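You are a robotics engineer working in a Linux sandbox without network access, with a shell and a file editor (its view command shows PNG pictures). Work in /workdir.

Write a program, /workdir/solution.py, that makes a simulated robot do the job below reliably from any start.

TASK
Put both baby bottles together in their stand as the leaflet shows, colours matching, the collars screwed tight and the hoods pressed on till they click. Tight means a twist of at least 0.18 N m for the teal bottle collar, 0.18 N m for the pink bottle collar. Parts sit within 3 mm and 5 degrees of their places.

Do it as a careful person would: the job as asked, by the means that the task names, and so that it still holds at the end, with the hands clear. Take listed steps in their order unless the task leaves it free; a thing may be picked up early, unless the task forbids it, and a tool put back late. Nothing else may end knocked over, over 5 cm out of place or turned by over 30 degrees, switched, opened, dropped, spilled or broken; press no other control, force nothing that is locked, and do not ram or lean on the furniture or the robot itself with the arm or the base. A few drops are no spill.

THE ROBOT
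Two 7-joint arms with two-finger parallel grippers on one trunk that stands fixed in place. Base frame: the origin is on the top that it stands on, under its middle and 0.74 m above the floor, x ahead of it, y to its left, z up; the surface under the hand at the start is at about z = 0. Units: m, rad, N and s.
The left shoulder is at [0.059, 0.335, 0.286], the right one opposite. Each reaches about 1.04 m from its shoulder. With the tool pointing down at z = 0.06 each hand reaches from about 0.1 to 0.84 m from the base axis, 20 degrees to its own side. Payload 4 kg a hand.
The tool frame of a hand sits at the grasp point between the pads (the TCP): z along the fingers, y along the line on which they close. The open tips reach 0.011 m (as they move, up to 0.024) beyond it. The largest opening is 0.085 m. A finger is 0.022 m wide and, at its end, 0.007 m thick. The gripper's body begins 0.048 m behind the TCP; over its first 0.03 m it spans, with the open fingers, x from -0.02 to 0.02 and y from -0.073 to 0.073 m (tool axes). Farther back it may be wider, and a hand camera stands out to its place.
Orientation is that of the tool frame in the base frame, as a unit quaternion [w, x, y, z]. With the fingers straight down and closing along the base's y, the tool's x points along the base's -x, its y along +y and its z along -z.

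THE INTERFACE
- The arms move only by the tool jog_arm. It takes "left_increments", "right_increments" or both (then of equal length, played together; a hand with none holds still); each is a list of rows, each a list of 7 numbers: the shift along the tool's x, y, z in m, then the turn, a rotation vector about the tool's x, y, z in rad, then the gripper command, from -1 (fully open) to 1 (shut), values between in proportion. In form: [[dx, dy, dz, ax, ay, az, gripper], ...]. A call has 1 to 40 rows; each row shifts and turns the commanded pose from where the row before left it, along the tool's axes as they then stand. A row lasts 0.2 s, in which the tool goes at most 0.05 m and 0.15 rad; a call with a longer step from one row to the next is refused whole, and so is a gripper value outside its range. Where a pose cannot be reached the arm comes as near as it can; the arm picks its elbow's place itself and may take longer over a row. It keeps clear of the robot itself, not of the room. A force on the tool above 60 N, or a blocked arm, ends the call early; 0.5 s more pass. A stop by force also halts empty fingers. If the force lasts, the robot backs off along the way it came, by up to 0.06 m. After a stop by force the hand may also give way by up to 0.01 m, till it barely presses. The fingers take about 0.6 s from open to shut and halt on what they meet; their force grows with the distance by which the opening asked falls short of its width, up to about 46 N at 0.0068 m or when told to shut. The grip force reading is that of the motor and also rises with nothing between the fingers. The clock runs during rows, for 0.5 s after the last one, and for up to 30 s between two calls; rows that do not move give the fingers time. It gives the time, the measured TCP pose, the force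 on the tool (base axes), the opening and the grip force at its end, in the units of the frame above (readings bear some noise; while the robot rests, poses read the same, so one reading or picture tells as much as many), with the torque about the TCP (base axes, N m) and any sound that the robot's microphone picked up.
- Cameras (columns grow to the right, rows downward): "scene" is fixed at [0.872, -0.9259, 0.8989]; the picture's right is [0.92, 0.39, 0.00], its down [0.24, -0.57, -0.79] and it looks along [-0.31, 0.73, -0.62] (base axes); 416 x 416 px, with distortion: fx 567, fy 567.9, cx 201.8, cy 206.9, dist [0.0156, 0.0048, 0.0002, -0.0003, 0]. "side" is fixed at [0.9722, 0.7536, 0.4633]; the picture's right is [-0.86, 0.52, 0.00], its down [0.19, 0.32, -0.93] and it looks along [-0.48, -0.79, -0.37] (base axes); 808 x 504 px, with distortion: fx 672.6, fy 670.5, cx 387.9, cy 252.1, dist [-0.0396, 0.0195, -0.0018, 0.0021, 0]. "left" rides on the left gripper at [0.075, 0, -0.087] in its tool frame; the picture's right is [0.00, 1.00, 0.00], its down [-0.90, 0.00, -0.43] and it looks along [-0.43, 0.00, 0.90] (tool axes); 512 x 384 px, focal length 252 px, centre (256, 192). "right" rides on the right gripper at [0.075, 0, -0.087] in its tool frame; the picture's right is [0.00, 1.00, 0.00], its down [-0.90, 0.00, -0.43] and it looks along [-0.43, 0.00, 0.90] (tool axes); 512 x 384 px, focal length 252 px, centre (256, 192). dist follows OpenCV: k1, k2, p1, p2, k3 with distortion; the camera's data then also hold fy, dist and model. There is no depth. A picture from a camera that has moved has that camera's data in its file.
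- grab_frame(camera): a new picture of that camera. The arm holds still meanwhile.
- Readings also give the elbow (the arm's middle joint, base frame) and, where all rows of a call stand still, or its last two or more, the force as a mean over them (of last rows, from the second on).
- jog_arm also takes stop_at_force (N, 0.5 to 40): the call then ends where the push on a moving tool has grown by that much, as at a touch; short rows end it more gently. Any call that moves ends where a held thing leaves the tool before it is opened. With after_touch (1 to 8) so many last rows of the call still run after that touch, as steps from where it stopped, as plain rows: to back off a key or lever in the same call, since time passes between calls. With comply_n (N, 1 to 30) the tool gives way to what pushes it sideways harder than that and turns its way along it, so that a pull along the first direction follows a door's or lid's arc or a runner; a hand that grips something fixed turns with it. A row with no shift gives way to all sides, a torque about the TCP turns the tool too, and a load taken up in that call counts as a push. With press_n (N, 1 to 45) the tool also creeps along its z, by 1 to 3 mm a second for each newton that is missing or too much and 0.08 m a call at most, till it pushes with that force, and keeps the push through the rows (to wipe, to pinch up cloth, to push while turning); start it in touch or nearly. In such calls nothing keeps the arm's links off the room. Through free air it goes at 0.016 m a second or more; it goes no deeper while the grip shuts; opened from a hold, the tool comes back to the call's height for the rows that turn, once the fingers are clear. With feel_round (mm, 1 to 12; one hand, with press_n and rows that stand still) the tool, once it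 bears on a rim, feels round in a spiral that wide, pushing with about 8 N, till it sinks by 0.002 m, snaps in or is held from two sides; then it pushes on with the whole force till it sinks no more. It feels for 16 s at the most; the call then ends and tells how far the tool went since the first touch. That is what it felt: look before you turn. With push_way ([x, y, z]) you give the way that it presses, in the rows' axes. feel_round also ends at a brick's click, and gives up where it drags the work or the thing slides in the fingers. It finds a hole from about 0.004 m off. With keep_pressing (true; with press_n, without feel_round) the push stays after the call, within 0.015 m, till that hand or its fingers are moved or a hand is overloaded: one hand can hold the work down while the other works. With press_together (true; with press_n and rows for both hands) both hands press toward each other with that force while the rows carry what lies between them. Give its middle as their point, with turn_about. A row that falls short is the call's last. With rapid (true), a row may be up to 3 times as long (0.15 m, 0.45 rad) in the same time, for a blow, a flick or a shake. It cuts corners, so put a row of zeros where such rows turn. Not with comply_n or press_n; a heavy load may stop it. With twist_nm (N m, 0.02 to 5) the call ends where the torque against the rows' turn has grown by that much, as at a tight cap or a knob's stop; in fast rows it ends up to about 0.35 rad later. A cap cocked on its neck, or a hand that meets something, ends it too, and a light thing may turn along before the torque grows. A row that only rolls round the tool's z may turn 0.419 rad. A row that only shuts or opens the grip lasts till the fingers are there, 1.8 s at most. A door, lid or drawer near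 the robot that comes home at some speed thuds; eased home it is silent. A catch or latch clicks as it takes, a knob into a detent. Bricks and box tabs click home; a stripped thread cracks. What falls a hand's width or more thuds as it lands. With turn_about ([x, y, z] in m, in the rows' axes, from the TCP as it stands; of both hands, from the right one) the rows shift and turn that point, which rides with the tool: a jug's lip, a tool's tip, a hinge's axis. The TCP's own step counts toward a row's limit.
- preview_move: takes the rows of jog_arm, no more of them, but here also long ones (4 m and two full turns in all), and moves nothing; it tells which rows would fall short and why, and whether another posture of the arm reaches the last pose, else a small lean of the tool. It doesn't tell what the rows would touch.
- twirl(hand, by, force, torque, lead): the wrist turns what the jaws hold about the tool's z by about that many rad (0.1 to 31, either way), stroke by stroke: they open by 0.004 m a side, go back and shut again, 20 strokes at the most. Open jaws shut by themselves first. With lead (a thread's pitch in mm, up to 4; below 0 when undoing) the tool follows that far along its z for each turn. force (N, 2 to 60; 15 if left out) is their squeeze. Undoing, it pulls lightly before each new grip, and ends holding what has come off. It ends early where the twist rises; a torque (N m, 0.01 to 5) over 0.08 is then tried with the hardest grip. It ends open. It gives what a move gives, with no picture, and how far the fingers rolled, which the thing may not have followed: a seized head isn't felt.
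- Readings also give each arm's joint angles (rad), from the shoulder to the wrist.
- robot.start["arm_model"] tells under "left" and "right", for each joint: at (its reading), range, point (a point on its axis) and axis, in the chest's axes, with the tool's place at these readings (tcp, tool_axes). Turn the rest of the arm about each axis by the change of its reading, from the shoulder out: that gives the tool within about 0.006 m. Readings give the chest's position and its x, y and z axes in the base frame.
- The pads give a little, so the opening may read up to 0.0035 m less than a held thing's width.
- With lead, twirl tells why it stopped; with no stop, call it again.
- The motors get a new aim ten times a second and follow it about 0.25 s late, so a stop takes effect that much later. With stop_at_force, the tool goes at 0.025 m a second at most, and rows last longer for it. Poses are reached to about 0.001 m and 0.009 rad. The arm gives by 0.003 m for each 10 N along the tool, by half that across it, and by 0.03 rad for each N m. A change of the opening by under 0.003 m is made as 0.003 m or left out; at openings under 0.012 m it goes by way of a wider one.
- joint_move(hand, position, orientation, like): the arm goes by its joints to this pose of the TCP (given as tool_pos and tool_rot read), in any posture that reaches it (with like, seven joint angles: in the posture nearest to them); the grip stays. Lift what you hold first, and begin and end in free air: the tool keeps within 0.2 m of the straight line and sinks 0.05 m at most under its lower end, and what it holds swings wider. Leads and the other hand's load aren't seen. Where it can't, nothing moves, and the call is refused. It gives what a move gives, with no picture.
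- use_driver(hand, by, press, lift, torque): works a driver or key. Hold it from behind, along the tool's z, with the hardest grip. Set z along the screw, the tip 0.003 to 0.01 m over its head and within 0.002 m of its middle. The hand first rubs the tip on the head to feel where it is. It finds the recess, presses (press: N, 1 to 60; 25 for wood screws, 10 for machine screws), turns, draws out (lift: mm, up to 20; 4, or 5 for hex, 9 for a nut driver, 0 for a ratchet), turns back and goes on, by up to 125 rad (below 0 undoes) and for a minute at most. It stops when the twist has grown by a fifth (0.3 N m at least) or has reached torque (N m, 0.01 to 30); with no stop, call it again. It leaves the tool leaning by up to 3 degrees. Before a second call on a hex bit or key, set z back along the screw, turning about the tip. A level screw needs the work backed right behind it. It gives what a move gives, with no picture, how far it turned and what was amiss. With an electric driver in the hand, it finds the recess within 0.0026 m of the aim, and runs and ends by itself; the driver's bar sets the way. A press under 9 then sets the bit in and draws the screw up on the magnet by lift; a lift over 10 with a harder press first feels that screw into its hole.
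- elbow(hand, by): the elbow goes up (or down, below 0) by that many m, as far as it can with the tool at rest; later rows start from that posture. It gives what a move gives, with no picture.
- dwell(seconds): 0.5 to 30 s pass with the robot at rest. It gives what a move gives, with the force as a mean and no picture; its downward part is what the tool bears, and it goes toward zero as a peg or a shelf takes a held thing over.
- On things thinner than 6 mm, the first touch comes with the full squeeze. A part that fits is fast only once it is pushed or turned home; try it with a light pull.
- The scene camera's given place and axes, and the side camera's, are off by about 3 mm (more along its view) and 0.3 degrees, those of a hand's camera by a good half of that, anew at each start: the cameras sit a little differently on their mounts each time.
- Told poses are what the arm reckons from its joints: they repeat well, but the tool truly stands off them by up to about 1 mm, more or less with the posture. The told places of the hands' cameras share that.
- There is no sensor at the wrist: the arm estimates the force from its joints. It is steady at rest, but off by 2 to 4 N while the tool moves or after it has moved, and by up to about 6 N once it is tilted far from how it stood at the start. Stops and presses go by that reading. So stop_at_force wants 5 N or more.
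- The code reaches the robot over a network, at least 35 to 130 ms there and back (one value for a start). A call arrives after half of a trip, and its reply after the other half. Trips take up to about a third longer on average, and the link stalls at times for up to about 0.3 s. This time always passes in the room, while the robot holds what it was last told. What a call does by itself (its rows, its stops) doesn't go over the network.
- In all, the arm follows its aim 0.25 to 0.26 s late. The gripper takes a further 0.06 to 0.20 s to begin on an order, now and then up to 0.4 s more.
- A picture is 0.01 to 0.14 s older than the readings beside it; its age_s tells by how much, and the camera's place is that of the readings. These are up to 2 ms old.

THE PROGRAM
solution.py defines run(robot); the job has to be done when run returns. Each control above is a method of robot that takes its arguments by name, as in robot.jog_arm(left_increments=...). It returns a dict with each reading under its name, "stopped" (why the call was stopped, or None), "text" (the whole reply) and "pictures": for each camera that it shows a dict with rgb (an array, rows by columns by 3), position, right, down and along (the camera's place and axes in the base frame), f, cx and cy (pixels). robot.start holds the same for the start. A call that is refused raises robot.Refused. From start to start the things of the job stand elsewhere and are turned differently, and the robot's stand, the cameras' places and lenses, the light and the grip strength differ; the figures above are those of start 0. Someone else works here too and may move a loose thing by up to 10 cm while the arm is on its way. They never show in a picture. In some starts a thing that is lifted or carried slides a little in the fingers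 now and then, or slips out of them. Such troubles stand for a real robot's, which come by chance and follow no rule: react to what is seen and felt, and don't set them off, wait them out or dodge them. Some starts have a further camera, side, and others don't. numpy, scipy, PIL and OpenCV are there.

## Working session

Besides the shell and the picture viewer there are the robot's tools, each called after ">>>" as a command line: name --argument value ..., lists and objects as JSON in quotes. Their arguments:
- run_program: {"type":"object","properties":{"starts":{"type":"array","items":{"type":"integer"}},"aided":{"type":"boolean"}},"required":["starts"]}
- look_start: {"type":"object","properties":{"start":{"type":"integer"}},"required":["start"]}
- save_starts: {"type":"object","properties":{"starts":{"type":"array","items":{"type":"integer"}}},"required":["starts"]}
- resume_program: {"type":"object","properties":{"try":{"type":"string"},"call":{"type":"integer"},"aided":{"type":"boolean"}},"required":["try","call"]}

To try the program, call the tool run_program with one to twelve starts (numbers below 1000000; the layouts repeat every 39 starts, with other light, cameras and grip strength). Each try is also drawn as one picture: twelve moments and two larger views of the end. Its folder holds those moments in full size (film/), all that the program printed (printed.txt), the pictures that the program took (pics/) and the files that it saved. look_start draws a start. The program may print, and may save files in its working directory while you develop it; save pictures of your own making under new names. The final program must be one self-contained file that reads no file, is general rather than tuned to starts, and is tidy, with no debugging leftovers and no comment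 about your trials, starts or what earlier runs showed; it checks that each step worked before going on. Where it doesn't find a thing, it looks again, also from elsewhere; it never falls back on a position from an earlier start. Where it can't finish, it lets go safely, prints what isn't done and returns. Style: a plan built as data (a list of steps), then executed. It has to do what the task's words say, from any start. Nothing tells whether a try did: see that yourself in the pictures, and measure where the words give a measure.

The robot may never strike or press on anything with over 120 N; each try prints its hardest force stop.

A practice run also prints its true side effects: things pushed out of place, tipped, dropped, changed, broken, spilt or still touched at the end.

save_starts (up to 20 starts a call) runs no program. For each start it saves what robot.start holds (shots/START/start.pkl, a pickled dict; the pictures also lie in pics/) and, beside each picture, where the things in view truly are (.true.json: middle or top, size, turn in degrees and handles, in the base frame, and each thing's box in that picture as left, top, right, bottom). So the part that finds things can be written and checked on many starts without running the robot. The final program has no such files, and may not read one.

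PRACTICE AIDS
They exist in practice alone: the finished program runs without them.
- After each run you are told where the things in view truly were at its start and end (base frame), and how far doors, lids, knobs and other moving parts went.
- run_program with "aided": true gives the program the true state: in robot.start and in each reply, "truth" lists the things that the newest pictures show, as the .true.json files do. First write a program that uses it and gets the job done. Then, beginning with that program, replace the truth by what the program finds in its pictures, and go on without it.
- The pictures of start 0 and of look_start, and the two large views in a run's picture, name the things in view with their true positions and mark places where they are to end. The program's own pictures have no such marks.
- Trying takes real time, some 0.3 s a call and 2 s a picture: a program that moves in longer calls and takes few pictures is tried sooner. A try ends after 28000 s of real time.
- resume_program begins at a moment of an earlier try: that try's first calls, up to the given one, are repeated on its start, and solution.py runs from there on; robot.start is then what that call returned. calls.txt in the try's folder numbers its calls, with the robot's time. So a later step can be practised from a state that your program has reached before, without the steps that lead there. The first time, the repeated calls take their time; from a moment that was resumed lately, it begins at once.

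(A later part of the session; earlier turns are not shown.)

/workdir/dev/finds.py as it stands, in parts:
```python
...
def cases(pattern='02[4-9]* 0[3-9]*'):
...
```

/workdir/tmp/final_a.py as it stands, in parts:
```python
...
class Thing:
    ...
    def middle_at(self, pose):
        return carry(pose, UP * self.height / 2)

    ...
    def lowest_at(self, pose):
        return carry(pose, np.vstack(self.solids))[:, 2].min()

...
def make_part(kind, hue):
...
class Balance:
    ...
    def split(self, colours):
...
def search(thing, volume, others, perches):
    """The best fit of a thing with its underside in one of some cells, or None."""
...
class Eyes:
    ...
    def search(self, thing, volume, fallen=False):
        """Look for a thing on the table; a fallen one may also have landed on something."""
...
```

```bash
cd /workdir && cat src/f_arm.py src/i_eyes.py
```

```text
# ---------------------------------------------------------------- the arms

LEAST_ELBOW_BEND = 0.25
GIVE = 0.0004
EASY_POSTURE = np.array([0.0, 0.45, 0.0, 1.3, 0.0, 1.4, 0.0])


class Setback(Exception):
    """Something went wrong that a fresh look and another try may mend."""


class Chain:
    """The kinematics of one arm, to foresee where its joints and links will go."""

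    def __init__(self, model, chest):
        self.zero = np.array(model["at"])
        self.limits = np.array(model["range"])
        self.limits[3, 0] = LEAST_ELBOW_BEND
        self.points = carry(chest, model["point"])
        self.axes = np.array([unit(axis) for axis in model["axis"]]) @ chest[:3, :3].T
        self.tool = chest @ frame(model["tcp"], np.array(model["tool_axes"]).T)

    def forward(self, joints):
        """The tool's pose, and a point on and the direction of each joint's axis."""
        moved, points, axes = np.eye(4), np.empty((7, 3)), np.empty((7, 3))
        for i, change in enumerate(joints - self.zero):
            points[i], axes[i] = carry(moved, self.points[i]), moved[:3, :3] @ self.axes[i]
            rotation = turn(self.axes[i] * change)
            moved = moved @ frame(self.points[i] - rotation @ self.points[i], rotation)
        return moved @ self.tool, points, axes

    def follow(self, joints, poses):
        """The joint angles along a path, or None where the arm can't keep to it."""
        least_slack, trail = np.minimum(0.15, self.slack(joints) - 0.03), [joints]
        for pose in poses:
            for _ in range(6):
                tool, points, axes = self.forward(joints)
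                spin = cv2.Rodrigues(pose[:3, :3] @ tool[:3, :3].T)[0].ravel()
                error = np.r_[pose[:3, 3] - tool[:3, 3], spin]
                if np.abs(error).max() < 0.002:
                    break
                jacobian = np.vstack([np.cross(axes, tool[:3, 3] - points).T, axes.T])
                step = np.linalg.solve(jacobian @ jacobian.T + 1e-4 * np.eye(6), error)
                joints = joints + jacobian.T @ step
            else:
                return None
            if (self.slack(joints) < least_slack).any() or np.abs(joints - trail[-1]).max() > 0.6:
                return None
            trail.append(joints)
        return trail[1:]

    def slack(self, joints):
        """How far each joint is from the nearer end of its range."""
        return np.minimum(joints - self.limits[:, 0], self.limits[:, 1] - joints)

    def link_balls(self, joints):
        """Balls that cover the arm from its shoulder to its wrist."""
        shoulder, elbow, wrist = self.forward(joints)[1][[1, 3, 5]]
        points = np.vstack([np.linspace(shoulder, elbow, 8), np.linspace(elbow, wrist, 7)])
        return np.c_[points, np.full(len(points), 0.06)]


def glide(start, goal, laps=0, stride=0.045):
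    """Poses one row apart from start to goal; laps adds full turns about the vertical."""
    (yaw, lean), (last_yaw, last_lean) = yaw_and_lean(start), yaw_and_lean(goal)
    spin = wrapped(last_yaw - yaw) + 2 * np.pi * laps
    shift, sway = goal[:3, 3] - start[:3, 3], np.linalg.norm(last_lean - lean)
    rotation = np.hypot(spin, sway) + 0.5 * min(abs(spin), sway)
    count = max(1, int(np.ceil(max(np.linalg.norm(shift) / stride, rotation / 0.14))))
    return [tool_pose(start[:3, 3] + shift * s, yaw + spin * s, lean + (last_lean - lean) * s)
            for s in np.arange(1, count + 1) / count]


def through(poses):
    """Poses one row apart along a line of waypoints."""
    return [pose for start, goal in zip(poses, poses[1:]) if not np.allclose(start, goal)
            for pose in glide(start, goal)]


def rolled(start, angle, pace):
    """Poses one row apart that turn a tool about its own z."""
    count = max(1, int(np.ceil(abs(angle) / pace)))
    return [start @ frame(rotation=turn(UP * angle * (i + 1) / count)) for i in range(count)]


class Arm:
    """One arm: its latest readings, and the part that it holds with its pose in the tool."""

    def __init__(self, rig, side):
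        self.rig, self.side, self.outward = rig, side, 1 if side == "left" else -1
        start = rig.robot.start
        chest = frame(start["chest position"], np.array(start["chest axes"]).T)
        self.chain = Chain(start["arm_model"][side], chest)
        self.shoulder = self.chain.points[1]
        self.asked, self.girth = FULL_OPENING, 0.0
        self.load = self.seat = self.taken_at = None

    def reading(self, name):
        return np.array(self.rig.reply[f"{self.side}_{name}"])

    @property
    def pose(self):
        w, *vector = self.reading("tool_rot")
        angle = 2 * np.arctan2(np.linalg.norm(vector), w)
        return frame(self.reading("tool_pos"), turn(unit(vector) * angle))

    @property
    def yaw(self):
        return yaw_and_lean(self.pose)[0]

    @property
    def width(self):
        return float(self.reading("grip_width"))

    @property
    def joints(self):
        return self.reading("joint angles")

    def is_gripping(self, force=1.0):
        return self.width > 0.004 and self.reading("grasp_force") > force

    def rows(self, poses):
        grip = float(np.clip(1 - 2 * self.asked / FULL_OPENING, -1, 1))
        steps = [inverse(before) @ after for before, after in zip([self.pose] + poses, poses)]
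        return [[*map(float, step[:3, 3]), *map(float, turn_vector(step[:3, :3])), grip]
                for step in steps]

    def play(self, poses, **options):
        return self.rig.play({self: poses}, **options)

    def move(self, poses):
        self.rig.move({self: poses})

    def open_to(self, width):
        self.asked = float(np.clip(width, 0, FULL_OPENING))
        self.play([self.pose])

    def square_up(self):
        """Undo the drift of the elbow to one side, with the tool in free air."""
        if abs(self.joints[2]) > 0.35 or self.joints[1] < 0:
            x, y, _ = self.pose[:3, 3] - self.shoulder
            like = EASY_POSTURE.copy()
            like[0] = np.arctan2(y, x) * self.chain.axes[0, 2]
            with suppress(self.rig.robot.Refused):
                self.rig.reply = self.rig.robot.joint_move(
                    hand=self.side, position=self.reading("tool_pos").tolist(),
                    orientation=self.reading("tool_rot").tolist(), like=like.tolist())

    def grip(self, part, girth, force=2.0):
        """Shut the fingers till they hold a part with some force; returns whether they hold it."""
        for squeeze in GRIPS[part.kind].squeezes:
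            if not self.is_gripping(force) and max(girth - squeeze, 0) < self.asked:
                self.open_to(girth - squeeze)
        self.girth = girth
        return self.is_gripping()

    def take(self, part, seat):
        self.load, self.seat, self.taken_at, part.state = part, seat, self.pose, "held"

    def unload(self, state):
        """Stop counting on the part in the fingers."""
        part, self.load = self.load, None
        part.state = state
        part.squash(1.0)
        return part

    def follow_load(self):
        """Keep track of a held part; a grip that has gone slack is tightened."""
        if self.load:
            part, self.load = self.load, None
            part.pose = self.pose @ self.seat
            holding = self.is_gripping() or self.grip(part, self.girth)
            self.load = part
            if not holding:
                raise Setback(f"the {self.unload('lost').name} slipped out of the fingers")

    def press(self, poses, force):
        """Push along the fingers through some poses, yielding to any sideways load."""
        sideways = self.reading("force") * [1, 1, 0] * GIVE / 2
        self.play([shifted(pose, sideways) for pose in poses], press_n=force)

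    def ease_off(self):
        """Take back as much as the arm gave under a push."""
        for _ in range(8):
            if self.reading("force")[2] < 5:
                break
            self.play([shifted(self.pose, self.reading("force") * GIVE * [0.5, 0.5, 1])])

    def feel_towards(self, goal, stride=0.004):
        """Go straight on till something is touched; returns how far short of the goal that was."""
        for force in (6, 7):
            stopped = self.play(glide(self.pose, goal, stride=stride), stop_at_force=force)
            short = float(np.linalg.norm(goal[:3, 3] - self.pose[:3, 3]))
            if not stopped or short < 0.015:
                break
        return short

    def feel_round(self):
        """Feel round on a rim for the way down."""
        self.play([self.pose] * 10, press_n=10, feel_round=5, push_way=(-self.pose[2, :3]).tolist())
        self.ease_off()


class Rig:
    """The robot's two arms behind one stream of replies."""

    def __init__(self, robot):
        self.robot, self.reply = robot, robot.start
        self.arms = [Arm(self, side) for side in ("left", "right")]

    def other(self, arm):
        return self.arms[1 - self.arms.index(arm)]

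    def arms_for(self, point):
        return sorted(self.arms, key=lambda arm: np.linalg.norm(point - arm.shoulder))

    def loaded_arms(self):
        return [arm for arm in self.arms if arm.load]

    def play(self, paths, **options):
        """Take arms through their poses together; returns why that stopped, or None."""
        count = max(len(poses) for poses in paths.values())
        paths = {arm: poses + poses[-1:] * (count - len(poses)) for arm, poses in paths.items()}
        for first in range(0, count, 40):
            parts = {arm: poses[first:first + 40] for arm, poses in paths.items()}
            rows = {f"{arm.side}_increments": arm.rows(poses) for arm, poses in parts.items()}
            try:
                self.reply = self.robot.jog_arm(**rows, **options)
            except self.robot.Refused as refusal:
                raise Setback(f"a move was refused: {refusal}") from refusal
            stopped = self.reply["stopped"]
            for arm in self.arms:
                arm.follow_load()
            if stopped:
                return stopped
            for arm, poses in parts.items():
                miss = inverse(arm.pose) @ poses[-1]
                astray = np.linalg.norm(miss[:3, 3]) > 0.012 and "press_n" not in options
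                if astray or np.linalg.norm(turn_vector(miss[:3, :3])) > 0.1:
                    return f"the {arm.side} arm fell short"
        return None

    def move(self, paths):
        """Take arms through free air, and let them settle."""
        stopped = self.play({arm: poses + poses[-1:] for arm, poses in paths.items()})
        if stopped:
            raise Setback(stopped)
# ---------------------------------------------------------------- looking

# Stations of the survey: how far ahead, how far to the arm's own side, and the tool's yaw.
SURVEYS = (
    ((0.42, 0.24, 0.0), (0.60, 0.24, 0.0), (0.55, 0.24, 1.6), (0.54, 0.24, 3.1), (0.36, 0.24, 3.1)),
    ((0.30, 0.36, 3.1), (0.45, 0.42, 4.2), (0.62, 0.36, 3.1), (0.62, 0.18, 1.6), (0.36, 0.18, 1.6)),
)
SURVEY_HEIGHT = 0.33
CLOSE = 0.2
SEARCH_ORDER = ("collar", "hood", "bottle", "vent", "nipple")
HELD_FAST = (0.0005, 0.0005, 0.0005, 0.005, 0.005, 0.005)
HELD_LOOSELY = (0.005, 0.0006, 0.006, 0.03, 0.2, 0.03)
# Ways in which a held part may have moved: down its axis, across the pads, and turned.
SLIDES = list(product((0, 0.008, 0.016, 0.026, 0.038), (0, 0.007, -0.007), (0, 0.3, -0.3)))
IN_PLACE = (0.003, 0.003, 0.001, 0.01, 0.01, 0.01)
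IN_STAND = (0.002, 0.002, 0.0005, 0.02, 0.02, 0.02)


class Eyes:
    """The hand cameras, and what they tell about the scene."""

    def __init__(self, rig, scene, planner):
        self.rig, self.scene, self.planner = rig, scene, planner
        self.mounts, self.balances = {arm.side: np.zeros(6) for arm in rig.arms}, {}

    def photograph(self, arm):
        picture = self.rig.robot.grab_frame(camera=arm.side)["pictures"][arm.side]
        view = View(picture, arm.side, arm.pose, arm.width).remount(self.mounts[arm.side])
        return view.develop(self.balances[arm.side]) if self.balances else view

    def look(self, arm):
        """A new view of the table, with any part in the fingers masked out."""
        view = self.photograph(arm)
        if arm.load:
            view.hide(arm.load.solids, arm.load.pose)
        return view

    def inspect_load(self, arm, point):
        """Measure a held part with both cameras; returns their views of what is round a point."""
        part, watcher = arm.load, self.rig.other(arm)
        hand = finger_slabs(arm.width) + wrist_slabs()
        path, sidelong = self.planner.vantage(watcher, (part.middle + point) / 2), []
        if path:
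            watcher.move(path)
            sidelong.append(self.photograph(watcher))
        for view in sidelong:
            side = carry(inverse(arm.pose), view.camera[:3, 3])[1]
            view.hide([slab for slab in hand if slab[:, 1].mean() * side > -1e-6], arm.pose)
        views = sidelong + [self.photograph(arm)]
        if part.kind != "nipple":  # too faint to measure here, and it centres itself on the vent
            self.measure_load(arm, views)
        for view in sidelong:
            view.hide(hand, arm.pose)
        for view in views:
            view.hide(part.solids, part.pose)
        return views

    @staticmethod
    def measure_load(arm, views):
        """Notice whether a held part gives to the pads, and whether it has slid between them."""
        part, tool, axes = arm.load, arm.pose, arm.pose[:3, :3]

        def as_held(factor):
            part.squash(factor)
            return fit(part, part.pose, views, HELD_FAST, spans=(4, 3, 3), axes=axes).support

        narrowest = min(arm.width / arm.girth, 1.0) if part.kind in SOFT_KINDS else 1.0
        unmoved = as_held(max((1.0, narrowest), key=as_held))
        best = Fit(part.pose, 0, 0)
        for down, across, angle in SLIDES:
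            if best.support < 0.75 and down < 0.6 * part.height:
                start = frame((across, 0, 0), turn((0, angle, 0))) @ arm.seat @ frame(-UP * down)
                found = fit(part, tool @ start, views, HELD_LOOSELY, axes=axes)
                best = max(best, found, key=lambda found: found.support)
        ends = np.array([UP * 0.0, UP * part.height])
        moved = np.linalg.norm(carry(best.pose, ends) - carry(part.pose, ends), axis=1).max()
        if moved > 0.003 and best.support > max(unmoved + 0.15, 0.35):
            part.pose, arm.seat = best.pose, inverse(tool) @ best.pose

    def circle(self, point, distance=CLOSE):
        """Views of a point from four sides."""
        arm = self.planner.engage(self.rig.arms_for(point)[0])
        return [view for yaw in easy_yaw(arm, point) + np.array([-0.8, 0.8])
                for view in self.look_round(arm, point, yaw, distance)]

    def look_round(self, arm, point, yaw, distance=CLOSE):
        """Views of a point from both sides, the nearer side first."""
        across = tool_pose(point, yaw)[:3, 1] @ (point - arm.pose[:3, 3])
        views = []
        for side in (1, -1) if across > 0 else (-1, 1):
            arm.move(self.planner.viewpoint(arm, point, yaw, side, distance))
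            views.append(self.look(arm))
        return views

    def sweep(self, stations):
        """Views of the whole table, taken with both arms."""
        views = []
        for ahead, aside, yaw in stations:
            paths = {}
            for arm in self.rig.arms:
                goals = [tool_pose((ahead, aside * arm.outward, SURVEY_HEIGHT + rise),
                                   (yaw + turned) * arm.outward)
                         for turned, rise in product((0, 0.5, -0.5, 1.5, -1.5), (0, 0.08))]
                paths[arm] = self.planner.reach_any(arm, goals, "survey the table")
            self.rig.move(paths)
            views += [self.look(arm) for arm in self.rig.arms]
        return views

    def survey(self):
        """Find everything, and settle the cameras' colours and mounts on the way."""
        scene, views = self.scene, []
        things = [scene.leaflet, scene.stand] + [scene.parts[kind, hue]
                                                 for kind in SEARCH_ORDER for hue in HUES]
        for stations in SURVEYS:
            views += self.sweep(stations)
            for side in self.mounts:
                own = [view for view in views if view.side == side]
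                self.balances[side] = Balance(own)
                for view in own:
                    view.develop(self.balances[side])
            volume = Volume(views)
            for thing in things:
                if thing.pose is None:
                    self.search(thing, volume)
            if all(thing.pose is not None for thing in things):
                break
        if scene.leaflet.pose is None or scene.stand.pose is None:
            raise Setback("the leaflet or the stand is nowhere to be seen")
        scene.holders.clear()
        scene.sort_twins()
        self.calibrate(views, [thing for thing in things if thing.pose is not None])
        scene.map_clutter(views)

    def calibrate(self, views, things):
        """Settle the cameras' mounts; only the stand and the vents are at a known height."""
        scene = self.scene
        marks = [thing for thing in things if thing is not scene.leaflet]
        anchors = [scene.stand] + [mark for mark in marks if mark.is_holstered(mark.pose)]
        spreads = [LEVEL if mark in anchors else AFLOAT for mark in marks]
        for span in (6, 4, 4):
            for anchor in anchors:
                anchor.pose, _ = grounded(anchor, anchor.pose)
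            for side in self.mounts:
                own = [view for view in views if view.side == side]
                self.mounts[side] = mount_error(own, marks, spreads, span)
                for view in own:
                    view.remount(self.mounts[side])
            for mark, spread in zip(marks, spreads):
                mark.pose = fit(mark, mark.pose, views, spread, marks, spans=(6, 4, 3)).pose
        for thing in things:
            scene.put(thing, rest(thing, thing.pose, views, scene.located()).pose)

    def search(self, thing, volume, fallen=False):
        """Look for a thing on the table; a fallen one may also have landed on something."""
        scene = self.scene
        if scene.leaflet.pose is not None and not volume.forgetful:
            volume.forget(scene.leaflet)
        perches = [np.ones_like(volume.seen[0], bool)]
        if fallen and thing.solids:
            perches += [np.abs(scene.gap(cells, thing)) < 0.02 for cells in volume.cells[1:]]
        found = search(thing, volume, scene.located() + scene.ghosts, np.array(perches))
        if found:
            scene.put(thing, found.pose)
        return bool(found)

    def find(self, thing, spot):
        """Look for a lost thing round the spot where it last was, then all over the table."""
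        views = self.circle(spot * [1, 1, 0] + UP * 0.06, 0.27)
        if thing.solids and self.is_seated(thing, views):
            return
        nearby = Volume(views, spot[:2] - 0.22, spot[:2] + 0.22, 0.17)
        for gone in self.review(views):
            self.search(gone, nearby, fallen=True)
        self.scene.ghosts.clear()
        if self.track_down(thing, nearby):
            return
        for stations in SURVEYS:
            views = views + self.sweep(stations)
            if self.track_down(thing, Volume(views, top=0.17)):
                return
        raise Setback(f"the {thing.name} is nowhere to be seen")

    def track_down(self, thing, volume):
        """Take a close look at the likeliest places of a thing, till it is at one of them."""
        for _ in range(3):
            if thing.state == "loose" or self.search(thing, volume, fallen=True):
                found = refit(thing, thing.pose, self.circle(thing.middle), self.scene.located())
                twin = any(thing.is_mistaken_for(part, found.pose) for part in self.scene.located())
                if found.support > 0.45 and not twin:
                    self.scene.put(thing, found.pose)
                    return True
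                self.scene.ghosts.append(replace(thing))
                thing.state = "lost"
        return False

    def review(self, views):
        """Fit anew the loose parts that most of some views show; returns those that have gone."""
        gone = []
        for part in self.scene.located():
            if part.state == "loose" and sum(in_view(view, part, part.pose) for view in views) > 2:
                found = rest(part, part.pose, views, self.scene.located())
                if found.support < 0.3:
                    part.state = "lost"
                    gone.append(part)
                else:
                    self.scene.put(part, found.pose)
        return gone

    def confirm(self, thing, views):
        """Fit a loose thing anew; it counts as lost unless the newest view shows it there."""
        others = self.scene.located()
        found = refit(thing, thing.pose, views, others)
        newest = fit(thing, found.pose, views[-1:], RESTING, others, spans=(3,))
        if min(found.support, newest.support) < 0.3:
            thing.state = "lost"
            raise Setback(f"the {thing.name} isn't where it was")
        self.scene.put(thing, found.pose)

    def sight_stack(self, hue, views):
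        """Where the top of a stack, or its empty hole, is: as an offset from its due place."""
        scene = self.scene
        self.confirm(scene.stand, views)
        stack = scene.stack(hue)
        if not stack:
            return np.zeros(3)
        found = fit(stack[0], stack[0].pose, views, IN_STAND, scene.located(), riders=stack[1:])
        top = stack[-1].middle
        return (carry(found.pose @ inverse(stack[0].pose), top) - top) * [1, 1, 0]

    def is_seated(self, part, views):
        """Whether a part is seen to sit in its place; if not, it counts as loose or lost."""
        place, last = self.scene.place_of(part), part.pose
        part.pose, part.state = place, "seated"
        snug, free = (fit(part, place, views, spread, self.scene.located())
                      for spread in (IN_PLACE, FREE))
        found = free if free.support > snug.support + 0.12 else snug
        x, y, z = part.middle_at(found.pose) - part.middle
        askew = np.hypot(x, y) > 0.007 or abs(z) > 0.0065 or found.pose[2, 2] < np.cos(0.17)
        if found.support < (0.6 if askew else 0.3) or found.points < 25:
            part.pose, part.state = last, "lost"
        elif askew:
            self.scene.put(part, found.pose)
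        return part.state == "seated"
```

```bash
cd /workdir && md5sum solution.py && ls runs | awk -F_ '{print $1}' | sort | uniq -c | tr '\n' ' ' && echo && cat dev/butter.py && cat dev/ev.sh && cat dev/finds.py | head -50 && ls runs/035_start3127 && grep -l "slipped" runs/*/printed.txt | tr '\n' ' '
```

```text
3d69b68060730a23bd8c037fa1c7106f  solution.py
      1 003       1 004       1 005       1 006       1 007       1 008       1 009       1 010       4 011      12 012      12 013      11 014       1 015       1 016       4 017       1 018       4 019       1 020       8 021       1 022       4 023       4 024       4 025       8 026      10 027       2 028      10 029      12 030       2 031       1 032       9 033       9 034      10 035       1 036       1 037 
# dev: let each part fall once on its way to the stand (stands for a slip)
BR=[None]; DROPPED={}
_thr=Planner.threshold
def _drop(s,arm,pose,top):
    if BR[0] is None: BR[0]=np.random.default_rng(int(abs(s.rig.robot.start['left_tool_pos'][0])*1e4)+7)
    path=_thr(s,arm,pose,top); part=arm.load
    if DROPPED.get(part,0)>=DROPS.get(part.kind,1): return path
    DROPPED[part]=DROPPED.get(part,0)+1
    path=path+glide(path[-1],shifted(pose,UP*(max(SEATS[part.kind].clear,.1)-SEATS[part.kind].home)))*(BR[0].random()<.25)
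    k=int(BR[0].integers(0,len(path))); part.pose=path[k]@arm.seat
    rows=arm.rows((path+path[-1:]*3)[:k+3])[:40]
    for r in rows[k:]: r[6]=max(1-2*(arm.girth+.014)/.085,-1)
    log('  DROP',part.name,'row',k,'of',len(path),part.middle)
    s.rig.reply=s.rig.robot.jog_arm(**{arm.side+'_increments':rows}); arm.asked=min(arm.girth+.014,.085)
    arm.follow_load(); raise Setback('did not drop')
Planner.threshold=_drop
DROPS={}
#!/bin/bash
# ev.sh RUN [pattern]: the eventful lines of a log
grep -E "${2:-DROP|SETBACK|found|HANDOVER|NUDGE|ASIDE|SLID|gone|feel round|STOP|Error}" runs/$1/log.txt | cut -c1-${W:-150} | sed -e 's/ | [0-9. ]*\[(.*//' -e 's/  */ /g' | uniq -f2 -c | sed 's/^ *1 / /'
"""replay of searches for fallen parts"""
from dev.lab import *
import re
def cases(pattern='02[4-9]* 0[3-9]*'):
    for p in sorted(sum([glob.glob(f'/workdir/runs/{q}/log.txt') for q in pattern.split()],[])):
        run=p.split('/')[-2]; L=[(int(m[1]),m[2],m[3]) for m in re.finditer(r'#(\d+)   find (\w+) (\w+)',open(p).read())]
        if not L: continue
        R,view=load_run(run); seen=[]
        for call,hue,kind in L:
            G=[r for r in R if r['call']>call][:4]; T=[]
            for r in G: T+=[t for t in r['truth'] or [] if t not in T]
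            things=G[0]['things']; t=make_part(kind,hue); last=things[t.name][0]
            key={'bottle':hue+' baby bottle','vent':'vent','nipple':'nipple','collar':hue+' bottle collar','hood':hue+' bottle hood'}[kind]
            known=[make_part(kind,h).middle_at(things[f'{h} {kind}'][0]) for h in HUES if h!=hue and things[f'{h} {kind}'][1]!='lost']
            X=[x for x in T if key in x['name'] and all(np.linalg.norm(k-x['centre'])>.02 for k in known)]
            if not X: continue
            x=X[-1]
            if any(k==t.name and np.linalg.norm(np.subtract(c,x['centre']))<.006 for k,c in seen): continue
            seen.append((t.name,x['centre']))
            yield dict(tag=f'{run[:3]}.{run[9:]}#{call}',kind=kind,hue=hue,true=x,last=last,things=things,rec=G,view=view)
def scene_of(c):
    s=Scene()
    for t in [s.stand,s.leaflet,*s.parts.values()]:
        t.pose,t.state=c['things'][t.name]
    for t in s.parts.values():
        if t.kind=='vent' and t.state=='loose': s.put(t,t.pose)
    return s,s.parts[c['kind'],c['hue']],[c['view'](r) for r in c['rec']]
def tilt(p): return np.degrees(np.arccos(np.clip(p[2,2],-1,1)))
def crop(v,t,px=220,ext=.045,span=3,plain=False):
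    c=v.project(t.middle); d=np.linalg.norm(t.middle-v.camera[:3,3]); h=int(max(ext,t.height*.7)*252/d); s=3
    im=cv2.copyMakeBorder(draw(v,[] if plain else [t],s,span),*[400*s]*4,0); x,y=np.int32(np.clip(c,-300,800)+400-h)*s
    return cv2.resize(im[y:y+2*h*s,x:x+2*h*s],(px,px),interpolation=cv2.INTER_AREA)
calls.txt
film
film.png
pics
printed.txt
solution.py
runs/021_start1000/printed.txt runs/021_start1002/printed.txt runs/021_start1007/printed.txt runs/023_start1002/printed.txt runs/024_start1010/printed.txt runs/024_start1011/printed.txt runs/024_start1012/printed.txt runs/024_start1013/printed.txt runs/025_start1011/printed.txt runs/025_start1012/printed.txt runs/025_start1013/printed.txt runs/025_start1014/printed.txt runs/026_start1018/printed.txt runs/026_start1023/printed.txt runs/027_start1020/printed.txt runs/027_start1021/printed.txt runs/028_start1015/printed.txt runs/029_start1032/printed.txt runs/029_start1034/printed.txt runs/029_start1039/printed.txt runs/030_start2054/printed.txt runs/033_start3046/printed.txt runs/033_start3063/printed.txt runs/033_start3070/printed.txt runs/033_start3071/printed.txt runs/034_start3091/printed.txt runs/034_start3100/printed.txt runs/035_start3125/printed.txt runs/035_start3126/printed.txt runs/035_start3127/printed.txt 
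```

```bash
cd /workdir && cat dev/trace.py && sed -n 1,12p runs/035_start3127/calls.txt | cut -c1-300 && cat runs/035_start3127/printed.txt | head -20
```

```text
# ---- development hooks: log to a file, record every view
import pickle, time, traceback
LOG=open('log.txt','w'); TRUTH={}; RIG=[None]; VIEWS=[]
def log(*a):
    t=RIG[0].reply.get('time_s',0) if RIG[0] else 0
    with np.printoptions(precision=3,suppress=True,linewidth=200): print(f'{t:6.1f} #{CALLS[0]}',*a,file=LOG,flush=True)
CALLS=[0]
class Spy:
    def __init__(s,r): s._r=r; s.start=r.start; s.Refused=r.Refused
    def __getattr__(s,n):
        f=getattr(s._r,n)
        def g(**k):
            r=f(**k); CALLS[0]+=1
            if r.get('truth'): TRUTH['now']=r['truth']
            h=[l for l in r.get('text','').splitlines() if 'heard' in l]
            if h: log('   HEARD',h)
            if r.get('stopped') and 'as much as was asked' not in r['stopped']: log('   STOP',r['stopped'][:200])
            return r
        return g
KEY={'stand':'stand','leaflet':'leaflet','bottle':'%s baby bottle','vent':'vent','nipple':'nipple','collar':'%s bottle collar','hood':'%s bottle hood'}
def true_of(t,pose):
    k=KEY[t.kind]; k=k%t.hue if '%' in k else k
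    c=t.middle_at(pose); L=[x for x in TRUTH.get('now',[]) if k in x['name']]
    return min(L,key=lambda x:np.linalg.norm(np.array(x['centre'])-c)) if L else None
def err(t,pose=None):
    pose=t.pose if pose is None else pose
    x=true_of(t,pose); tilt=np.degrees(angle_between(pose[:3,2],UP))
    if x is None: return f'at {t.middle_at(pose)} tilt {tilt:.0f}'
    e=(t.middle_at(pose)-x['centre'])*1000
    return f"err {e[0]:.1f} {e[1]:.1f} {e[2] if t.solids else 0:.1f} tilt {tilt:.0f}/{x['tilt']}"
def wrap(cls,name,before=None,after=None):
    raw=cls.__dict__[name]; f=getattr(cls,name)
    def g(*a,**k):
        if before: before(*a,**k)
        t0=time.process_time()
        r=f(*a,**k)
        if after: after(r,*a,**k)
        return r
    setattr(cls,name,staticmethod(g) if isinstance(raw,staticmethod) else g)
FITS=[]
_fit=fit
def fit(*a,**k):
    r=_fit(*a,**k); FITS.append(r); del FITS[:-100]; return r
def sups(n): return ' '.join(f'{f.support:.2f}' for f in FITS[-n:])
_init=Rig.__init__
def _rig(s,robot): _init(s,robot); RIG[0]=s
Rig.__init__=_rig
_sb=Setback.__init__
def _setback(s,m): _sb(s,m); log('SETBACK',m,'|',sups(3),[(a.width,float(a.reading('grasp_force'))) for a in RIG[0].arms])
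def _setback2(s,m):
    _setback(s,m)
    if 'no way' in m:
        sc=W[0].scene; r=RIG[0]
        pickle.dump(dict(msg=m,reply={k:v for k,v in r.reply.items() if k!='pictures'},start={k:v for k,v in r.robot.start.items() if k!='pictures'},
          arms={a.side:(a.asked,a.girth,a.load and (a.load.kind,a.load.hue),a.seat) for a in r.arms},
          things={t.name:(t.pose,t.state) for t in [sc.stand,sc.leaflet,*sc.parts.values()]},clutter=sc.clutter,holders=list(sc.holders.values()),bumps=sc.bumps),open(f'noway_{CALLS[0]}.pkl','wb'))
Setback.__init__=_setback2
_view=View.__init__
def _v(s,picture,side,tool,width):
    _view(s,picture,side,tool,width); a=[a for a in RIG[0].arms if a.side==side][0]
    ok,jpg=cv2.imencode('.png',picture['rgb'])
    VIEWS.append(dict(call=CALLS[0],side=side,pic={**{k:v for k,v in picture.items() if k!='rgb'},'png':jpg},pose=tool,width=width,truth=TRUTH.get('now'),load=a.load and (a.load.kind,a.load.hue,a.seat,a.girth),other=(RIG[0].other(a).pose,RIG[0].other(a).width),
      things={t.name:(t.pose,t.state) for t in [W[0].scene.stand,W[0].scene.leaflet,*W[0].scene.parts.values()]}))
View.__init__=_v
W=[None]
wrap(Worker,'__init__',after=lambda r,s,robot:W.__setitem__(0,s))
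def hold_text(m):
    y,l=yaw_and_lean(m.pose); return f'op {(m.opening-m.hold.girth)*1e3:.0f} {m.arm.side} yaw {np.degrees(y):.0f} lean {np.degrees(np.linalg.norm(l)):.0f} rows {len(m.path)}'
wrap(Eyes,'survey',after=lambda r,s:log('survey',{k:(m*1000).round(1) for k,m in s.mounts.items()},[t.name for t in s.scene.parts.values() if t.pose is None]))
wrap(Eyes,'confirm',after=lambda r,s,t,v:log('  confirm',t.name,len(v),err(t),sups(2)))
OLD=[None]
wrap(Eyes,'measure_load',before=lambda a,v:(OLD.__setitem__(0,a.seat),FITS.clear()),after=lambda r,a,v:log('  in hand',len(v),err(a.load),'unmoved %.2f best %.2f of %d'%(FITS[2].support,max(f.support for f in FITS[3:]),len(FITS)-3),err(a.load,max(FITS[3:],key=lambda f:f.support).pose),'w',a.width,'gf',a.reading('grasp_force'),*([] if OLD[0] is a.seat else ['SLID',((a.seat-OLD[0])[:3,3]*1000).round(1),'%.0f deg'%np.degrees(angle_between(a.seat[:3,2],OLD[0][:3,2]))])))
Q=[0]
wrap(Arm,'square_up',before=lambda s:Q.__setitem__(0,s.joints),after=lambda r,s:(Q[0]!=s.joints).any() and log('  square',s.side,Q[0].round(1),s.joints.round(1)))
wrap(Worker,'hand_over',before=lambda s,a:log('  HANDOVER',a.side))
wrap(Worker,'empty_hands',before=lambda s:[log('  ASIDE',a.side) for a in s.rig.arms if a.load])
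wrap(Arm,'feel_round',after=lambda r,s:log('  feel round: foot z %.1f'%(s.load.pose[2,3]*1000),s.reading('force')))
wrap(Eyes,'track_down',after=lambda r,s,t,v:log('  track',r,len(s.scene.ghosts),'ghosts'))
wrap(Arm,'grip',after=lambda r,s,p,g,force=2:(force>2 or p.state=='held') and log('  grip',r,s.width,s.reading('grasp_force')))
wrap(Eyes,'review',after=lambda r,s,v:r and log('  gone',[p.name for p in r]))
wrap(Worker,'stroke',after=lambda r,a,p:log('  stroke',p,'z %.1f sunk %.1f twist %.2f'%(r[0]*1e3,r[1]*1e3,r[2]),'w',a.width,a.joints.round(1)))
wrap(Eyes,'find',before=lambda s,t,p:log('  find',t.name),after=lambda r,s,t,p:log('  found',t.state,t.middle,err(t)))
wrap(Eyes,'sight_stack',after=lambda r,s,h,v:log('  stack',(r*1000).round(1),sups(1),*[err(p,shifted(p.pose,r)) for p in s.scene.stack(h)[-1:]]))
wrap(Eyes,'is_seated',after=lambda r,s,p,v:log('  seat',r,sups(2),'%.0f'%FITS[-1].points,'fit',err(p,FITS[-1].pose),'off',((p.middle_at(FITS[-1].pose)-p.middle_at(s.scene.place_of(p)))*1000).round(1)))
wrap(Planner,'nudge',after=lambda r,s,p,a:log('  NUDGE',r[0].arm.side,r[0].pose[:3,3],r[1][:3,3],np.degrees(yaw_and_lean(r[1])[1])))
wrap(Planner,'grasp',after=lambda r,s,p,a:r and log('  grasp',hold_text(r),'girth',r.hold.girth,'slant',round(np.degrees(angle_between(-r.pose[:3,2],p.pose[:3,2])))))
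wrap(Worker,'lower_onto',before=lambda a,p,y,h:log('  lower',a.side,'slant %.0f'%np.degrees(np.arccos(-a.seat[2,2]))))
wrap(Arm,'feel_towards',after=lambda r,s,g,**k:log('  feel short %.1f'%(r*1000),'F',s.reading('force'),*(['foot z %.1f'%(s.load.pose[2,3]*1000)] if s.load else [])))
def _play(r,s,poses,**k):
    if 'press_n' in k: log('  press',k['press_n'],'z %.1f'%(s.pose[2,3]*1000),'F',s.reading('force'),'T',s.reading('wrist_torque'),'w',s.width,'j7 %.2f'%s.joints[6],r or '')
wrap(Arm,'play',after=_play)
for n in('set_in','screw_tight','press_on'): wrap(Worker,n,before=lambda s,p,n=n:log(n.upper(),p.name,p.state))
_run=run
def run(robot):
    try: _run(Spy(robot))
    except Exception: log(traceback.format_exc()); print(traceback.format_exc()[-600:])
    finally:
        for t in W[0].scene.parts.values(): log('FINAL',t.name,t.state)
        import resource; log('END cpu %.0f mem %.0f'%(time.process_time(),resource.getrusage(0).ru_maxrss/1024))
        e=W[0].eyes
        pickle.dump(dict(views=VIEWS,mounts=e.mounts,balances={k:(b.wood,b.gains) for k,b in e.balances.items()}),open('views.pkl','wb'))
1 1.4 s jog_arm
2 1.5 s grab_frame
3 1.6 s grab_frame
4 3.5 s jog_arm
5 3.6 s grab_frame
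6 3.7 s grab_frame
7 6.9 s jog_arm
8 7.0 s grab_frame
9 7.0 s grab_frame
10 10.1 s jog_arm
11 10.1 s grab_frame
12 10.2 s grab_frame
setback: the pink vent slipped out of the fingers
setback: the pink vent slipped out of the fingers
setback: the pink vent is nowhere to be seen
setback: the pink vent is nowhere to be seen
setback: the pink vent is nowhere to be seen
setback: the pink vent is nowhere to be seen
setback: the pink vent is nowhere to be seen
setback: the pink vent is nowhere to be seen
setback: the pink vent is nowhere to be seen
setback: the pink vent is nowhere to be seen
not done: set in the pink vent; check the pink vent; set in the pink nipple; check the pink nipple; set in the pink collar; check the pink collar; screw tight the pink collar; set in the pink hood; check the pink hood; press on the pink hood
```

```bash
cd /workdir && cat > tmp/slips.py <<'E'
from dev.finds import *
rows=[]
for c in cases('02[3-9]* 0[3-9]*'):
    t=make_part(c['kind'],c['hue']); a=t.middle_at(c['last']); b=np.array(c['true']['centre'])
    run=[r for r in glob.glob(f"/workdir/runs/{c['tag'][:3]}_start{c['tag'][4:].split('#')[0]}")][0]
    call=int(c['tag'].split('#')[1]); L=open(run+'/log.txt').read().splitlines()
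    prev=[l for l in L if re.search(r'#(\d+) ',l) and int(re.search(r'#(\d+) ',l)[1])<=call][-12:]
    why='DROP' if any('DROP' in l for l in prev) else 'slip' if any('slipped' in l for l in prev) else 'other'
    print(c['tag'],why,c['hue'],c['kind'],'from',a.round(3),'low %.3f'%t.lowest_at(c['last']),'to',b.round(3),'went %.3f'%np.linalg.norm((a-b)[:2]))
E
python3 tmp/slips.py 2>&1 | sort -k2,2 -k4,4 | cut -c1-160 || true; PYTHONPATH=. python3 tmp/slips.py 2>&1 | sort -k2,2 -k4,4 | cut -c1-160
```

```text
                                       ~~~~~~~~~~~^^^^^^^^^^^
                                ~~~~^^^^^^^^
  File "/workdir/tmp/_all.py", line 263, in middle_at
  File "/workdir/tmp/_all.py", line 64, in carry
  File "/workdir/tmp/slips.py", line 4, in <module>
TypeError: 'NoneType' object is not subscriptable
Traceback (most recent call last):
024.1010#123 DROP teal bottle from [ 0.452 -0.069  0.149] low 0.100 to [ 0.48  -0.213  0.035] went 0.146
024.1010#32 DROP pink bottle from [0.58  0.059 0.163] low 0.114 to [0.586 0.125 0.034] went 0.067
024.1011#106 DROP teal bottle from [ 0.578 -0.196  0.164] low 0.114 to [ 0.509 -0.153  0.029] went 0.082
024.1011#47 DROP pink bottle from [0.411 0.05  0.163] low 0.114 to [0.36  0.129 0.026] went 0.094
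024.1010#390 DROP pink collar from [0.564 0.097 0.171] low 0.161 to [0.544 0.155 0.02 ] went 0.061
024.1010#484 DROP teal collar from [ 0.489 -0.133  0.192] low 0.182 to [ 0.527 -0.189  0.02 ] went 0.068
024.1010#605 DROP pink hood from [0.589 0.128 0.19 ] low 0.165 to [0.594 0.046 0.028] went 0.082
024.1010#825 DROP teal hood from [ 0.455 -0.068  0.186] low 0.161 to [ 0.491 -0.242  0.037] went 0.178
024.1010#290 DROP pink nipple from [0.579 0.058 0.186] low 0.165 to [0.608 0.088 0.021] went 0.041
024.1010#339 DROP teal nipple from [ 0.471 -0.175  0.187] low 0.166 to [ 0.491 -0.203  0.03 ] went 0.035
024.1011#285 DROP pink nipple from [0.516 0.013 0.155] low 0.134 to [0.404 0.03  0.012] went 0.113
024.1010#182 DROP pink vent from [0.58  0.059 0.159] low 0.118 to [ 0.703 -0.062  0.009] went 0.173
024.1010#231 DROP teal vent from [ 0.462 -0.215  0.159] low 0.119 to [ 0.462 -0.13   0.028] went 0.085
024.1011#166 DROP pink vent from [0.496 0.12  0.161] low 0.120 to [0.498 0.129 0.018] went 0.009
024.1011#225 DROP teal vent from [ 0.549 -0.22   0.159] low 0.119 to [ 0.544 -0.227  0.023] went 0.009
    t=make_part(c['kind'],c['hue']); a=t.middle_at(c['last']); b=np.array(c['true']['centre'])
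    return carry(pose, UP * self.height / 2)
    return np.asarray(points) @ pose[:3, :3].T + pose[:3, 3]
023.1008#50 other teal bottle from [ 0.525 -0.315  0.058] low 0.009 to [ 0.579 -0.309  0.058] went 0.054
024.1010#704 other pink hood from [0.576 0.184 0.2  ] low 0.163 to [0.587 0.13  0.036] went 0.055
024.1010#736 other pink hood from [0.593 0.128 0.042] low 0.009 to [0.582 0.118 0.037] went 0.014
023.1008#291 other teal nipple from [ 0.412 -0.004  0.128] low 0.107 to [ 0.414 -0.002  0.128] went 0.003
023.1002#61 slip teal bottle from [ 0.568 -0.034  0.164] low 0.115 to [ 0.575 -0.001  0.026] went 0.033
024.1010#507 slip teal collar from [ 0.445 -0.159  0.21 ] low 0.199 to [ 0.47  -0.16   0.017] went 0.025
  File "/workdir/dev/finds.py", line 2, in <module>
  File "/workdir/dev/lab.py", line 2, in <module>
  File "/workdir/mont.py", line 1, in <module>
  File "/workdir/tmp/slips.py", line 1, in <module>
Traceback (most recent call last):
ModuleNotFoundError: No module named 'cv2'
    from dev.finds import *
    from dev.lab import *
    from mont import *
    import sys,cv2,numpy as np
```

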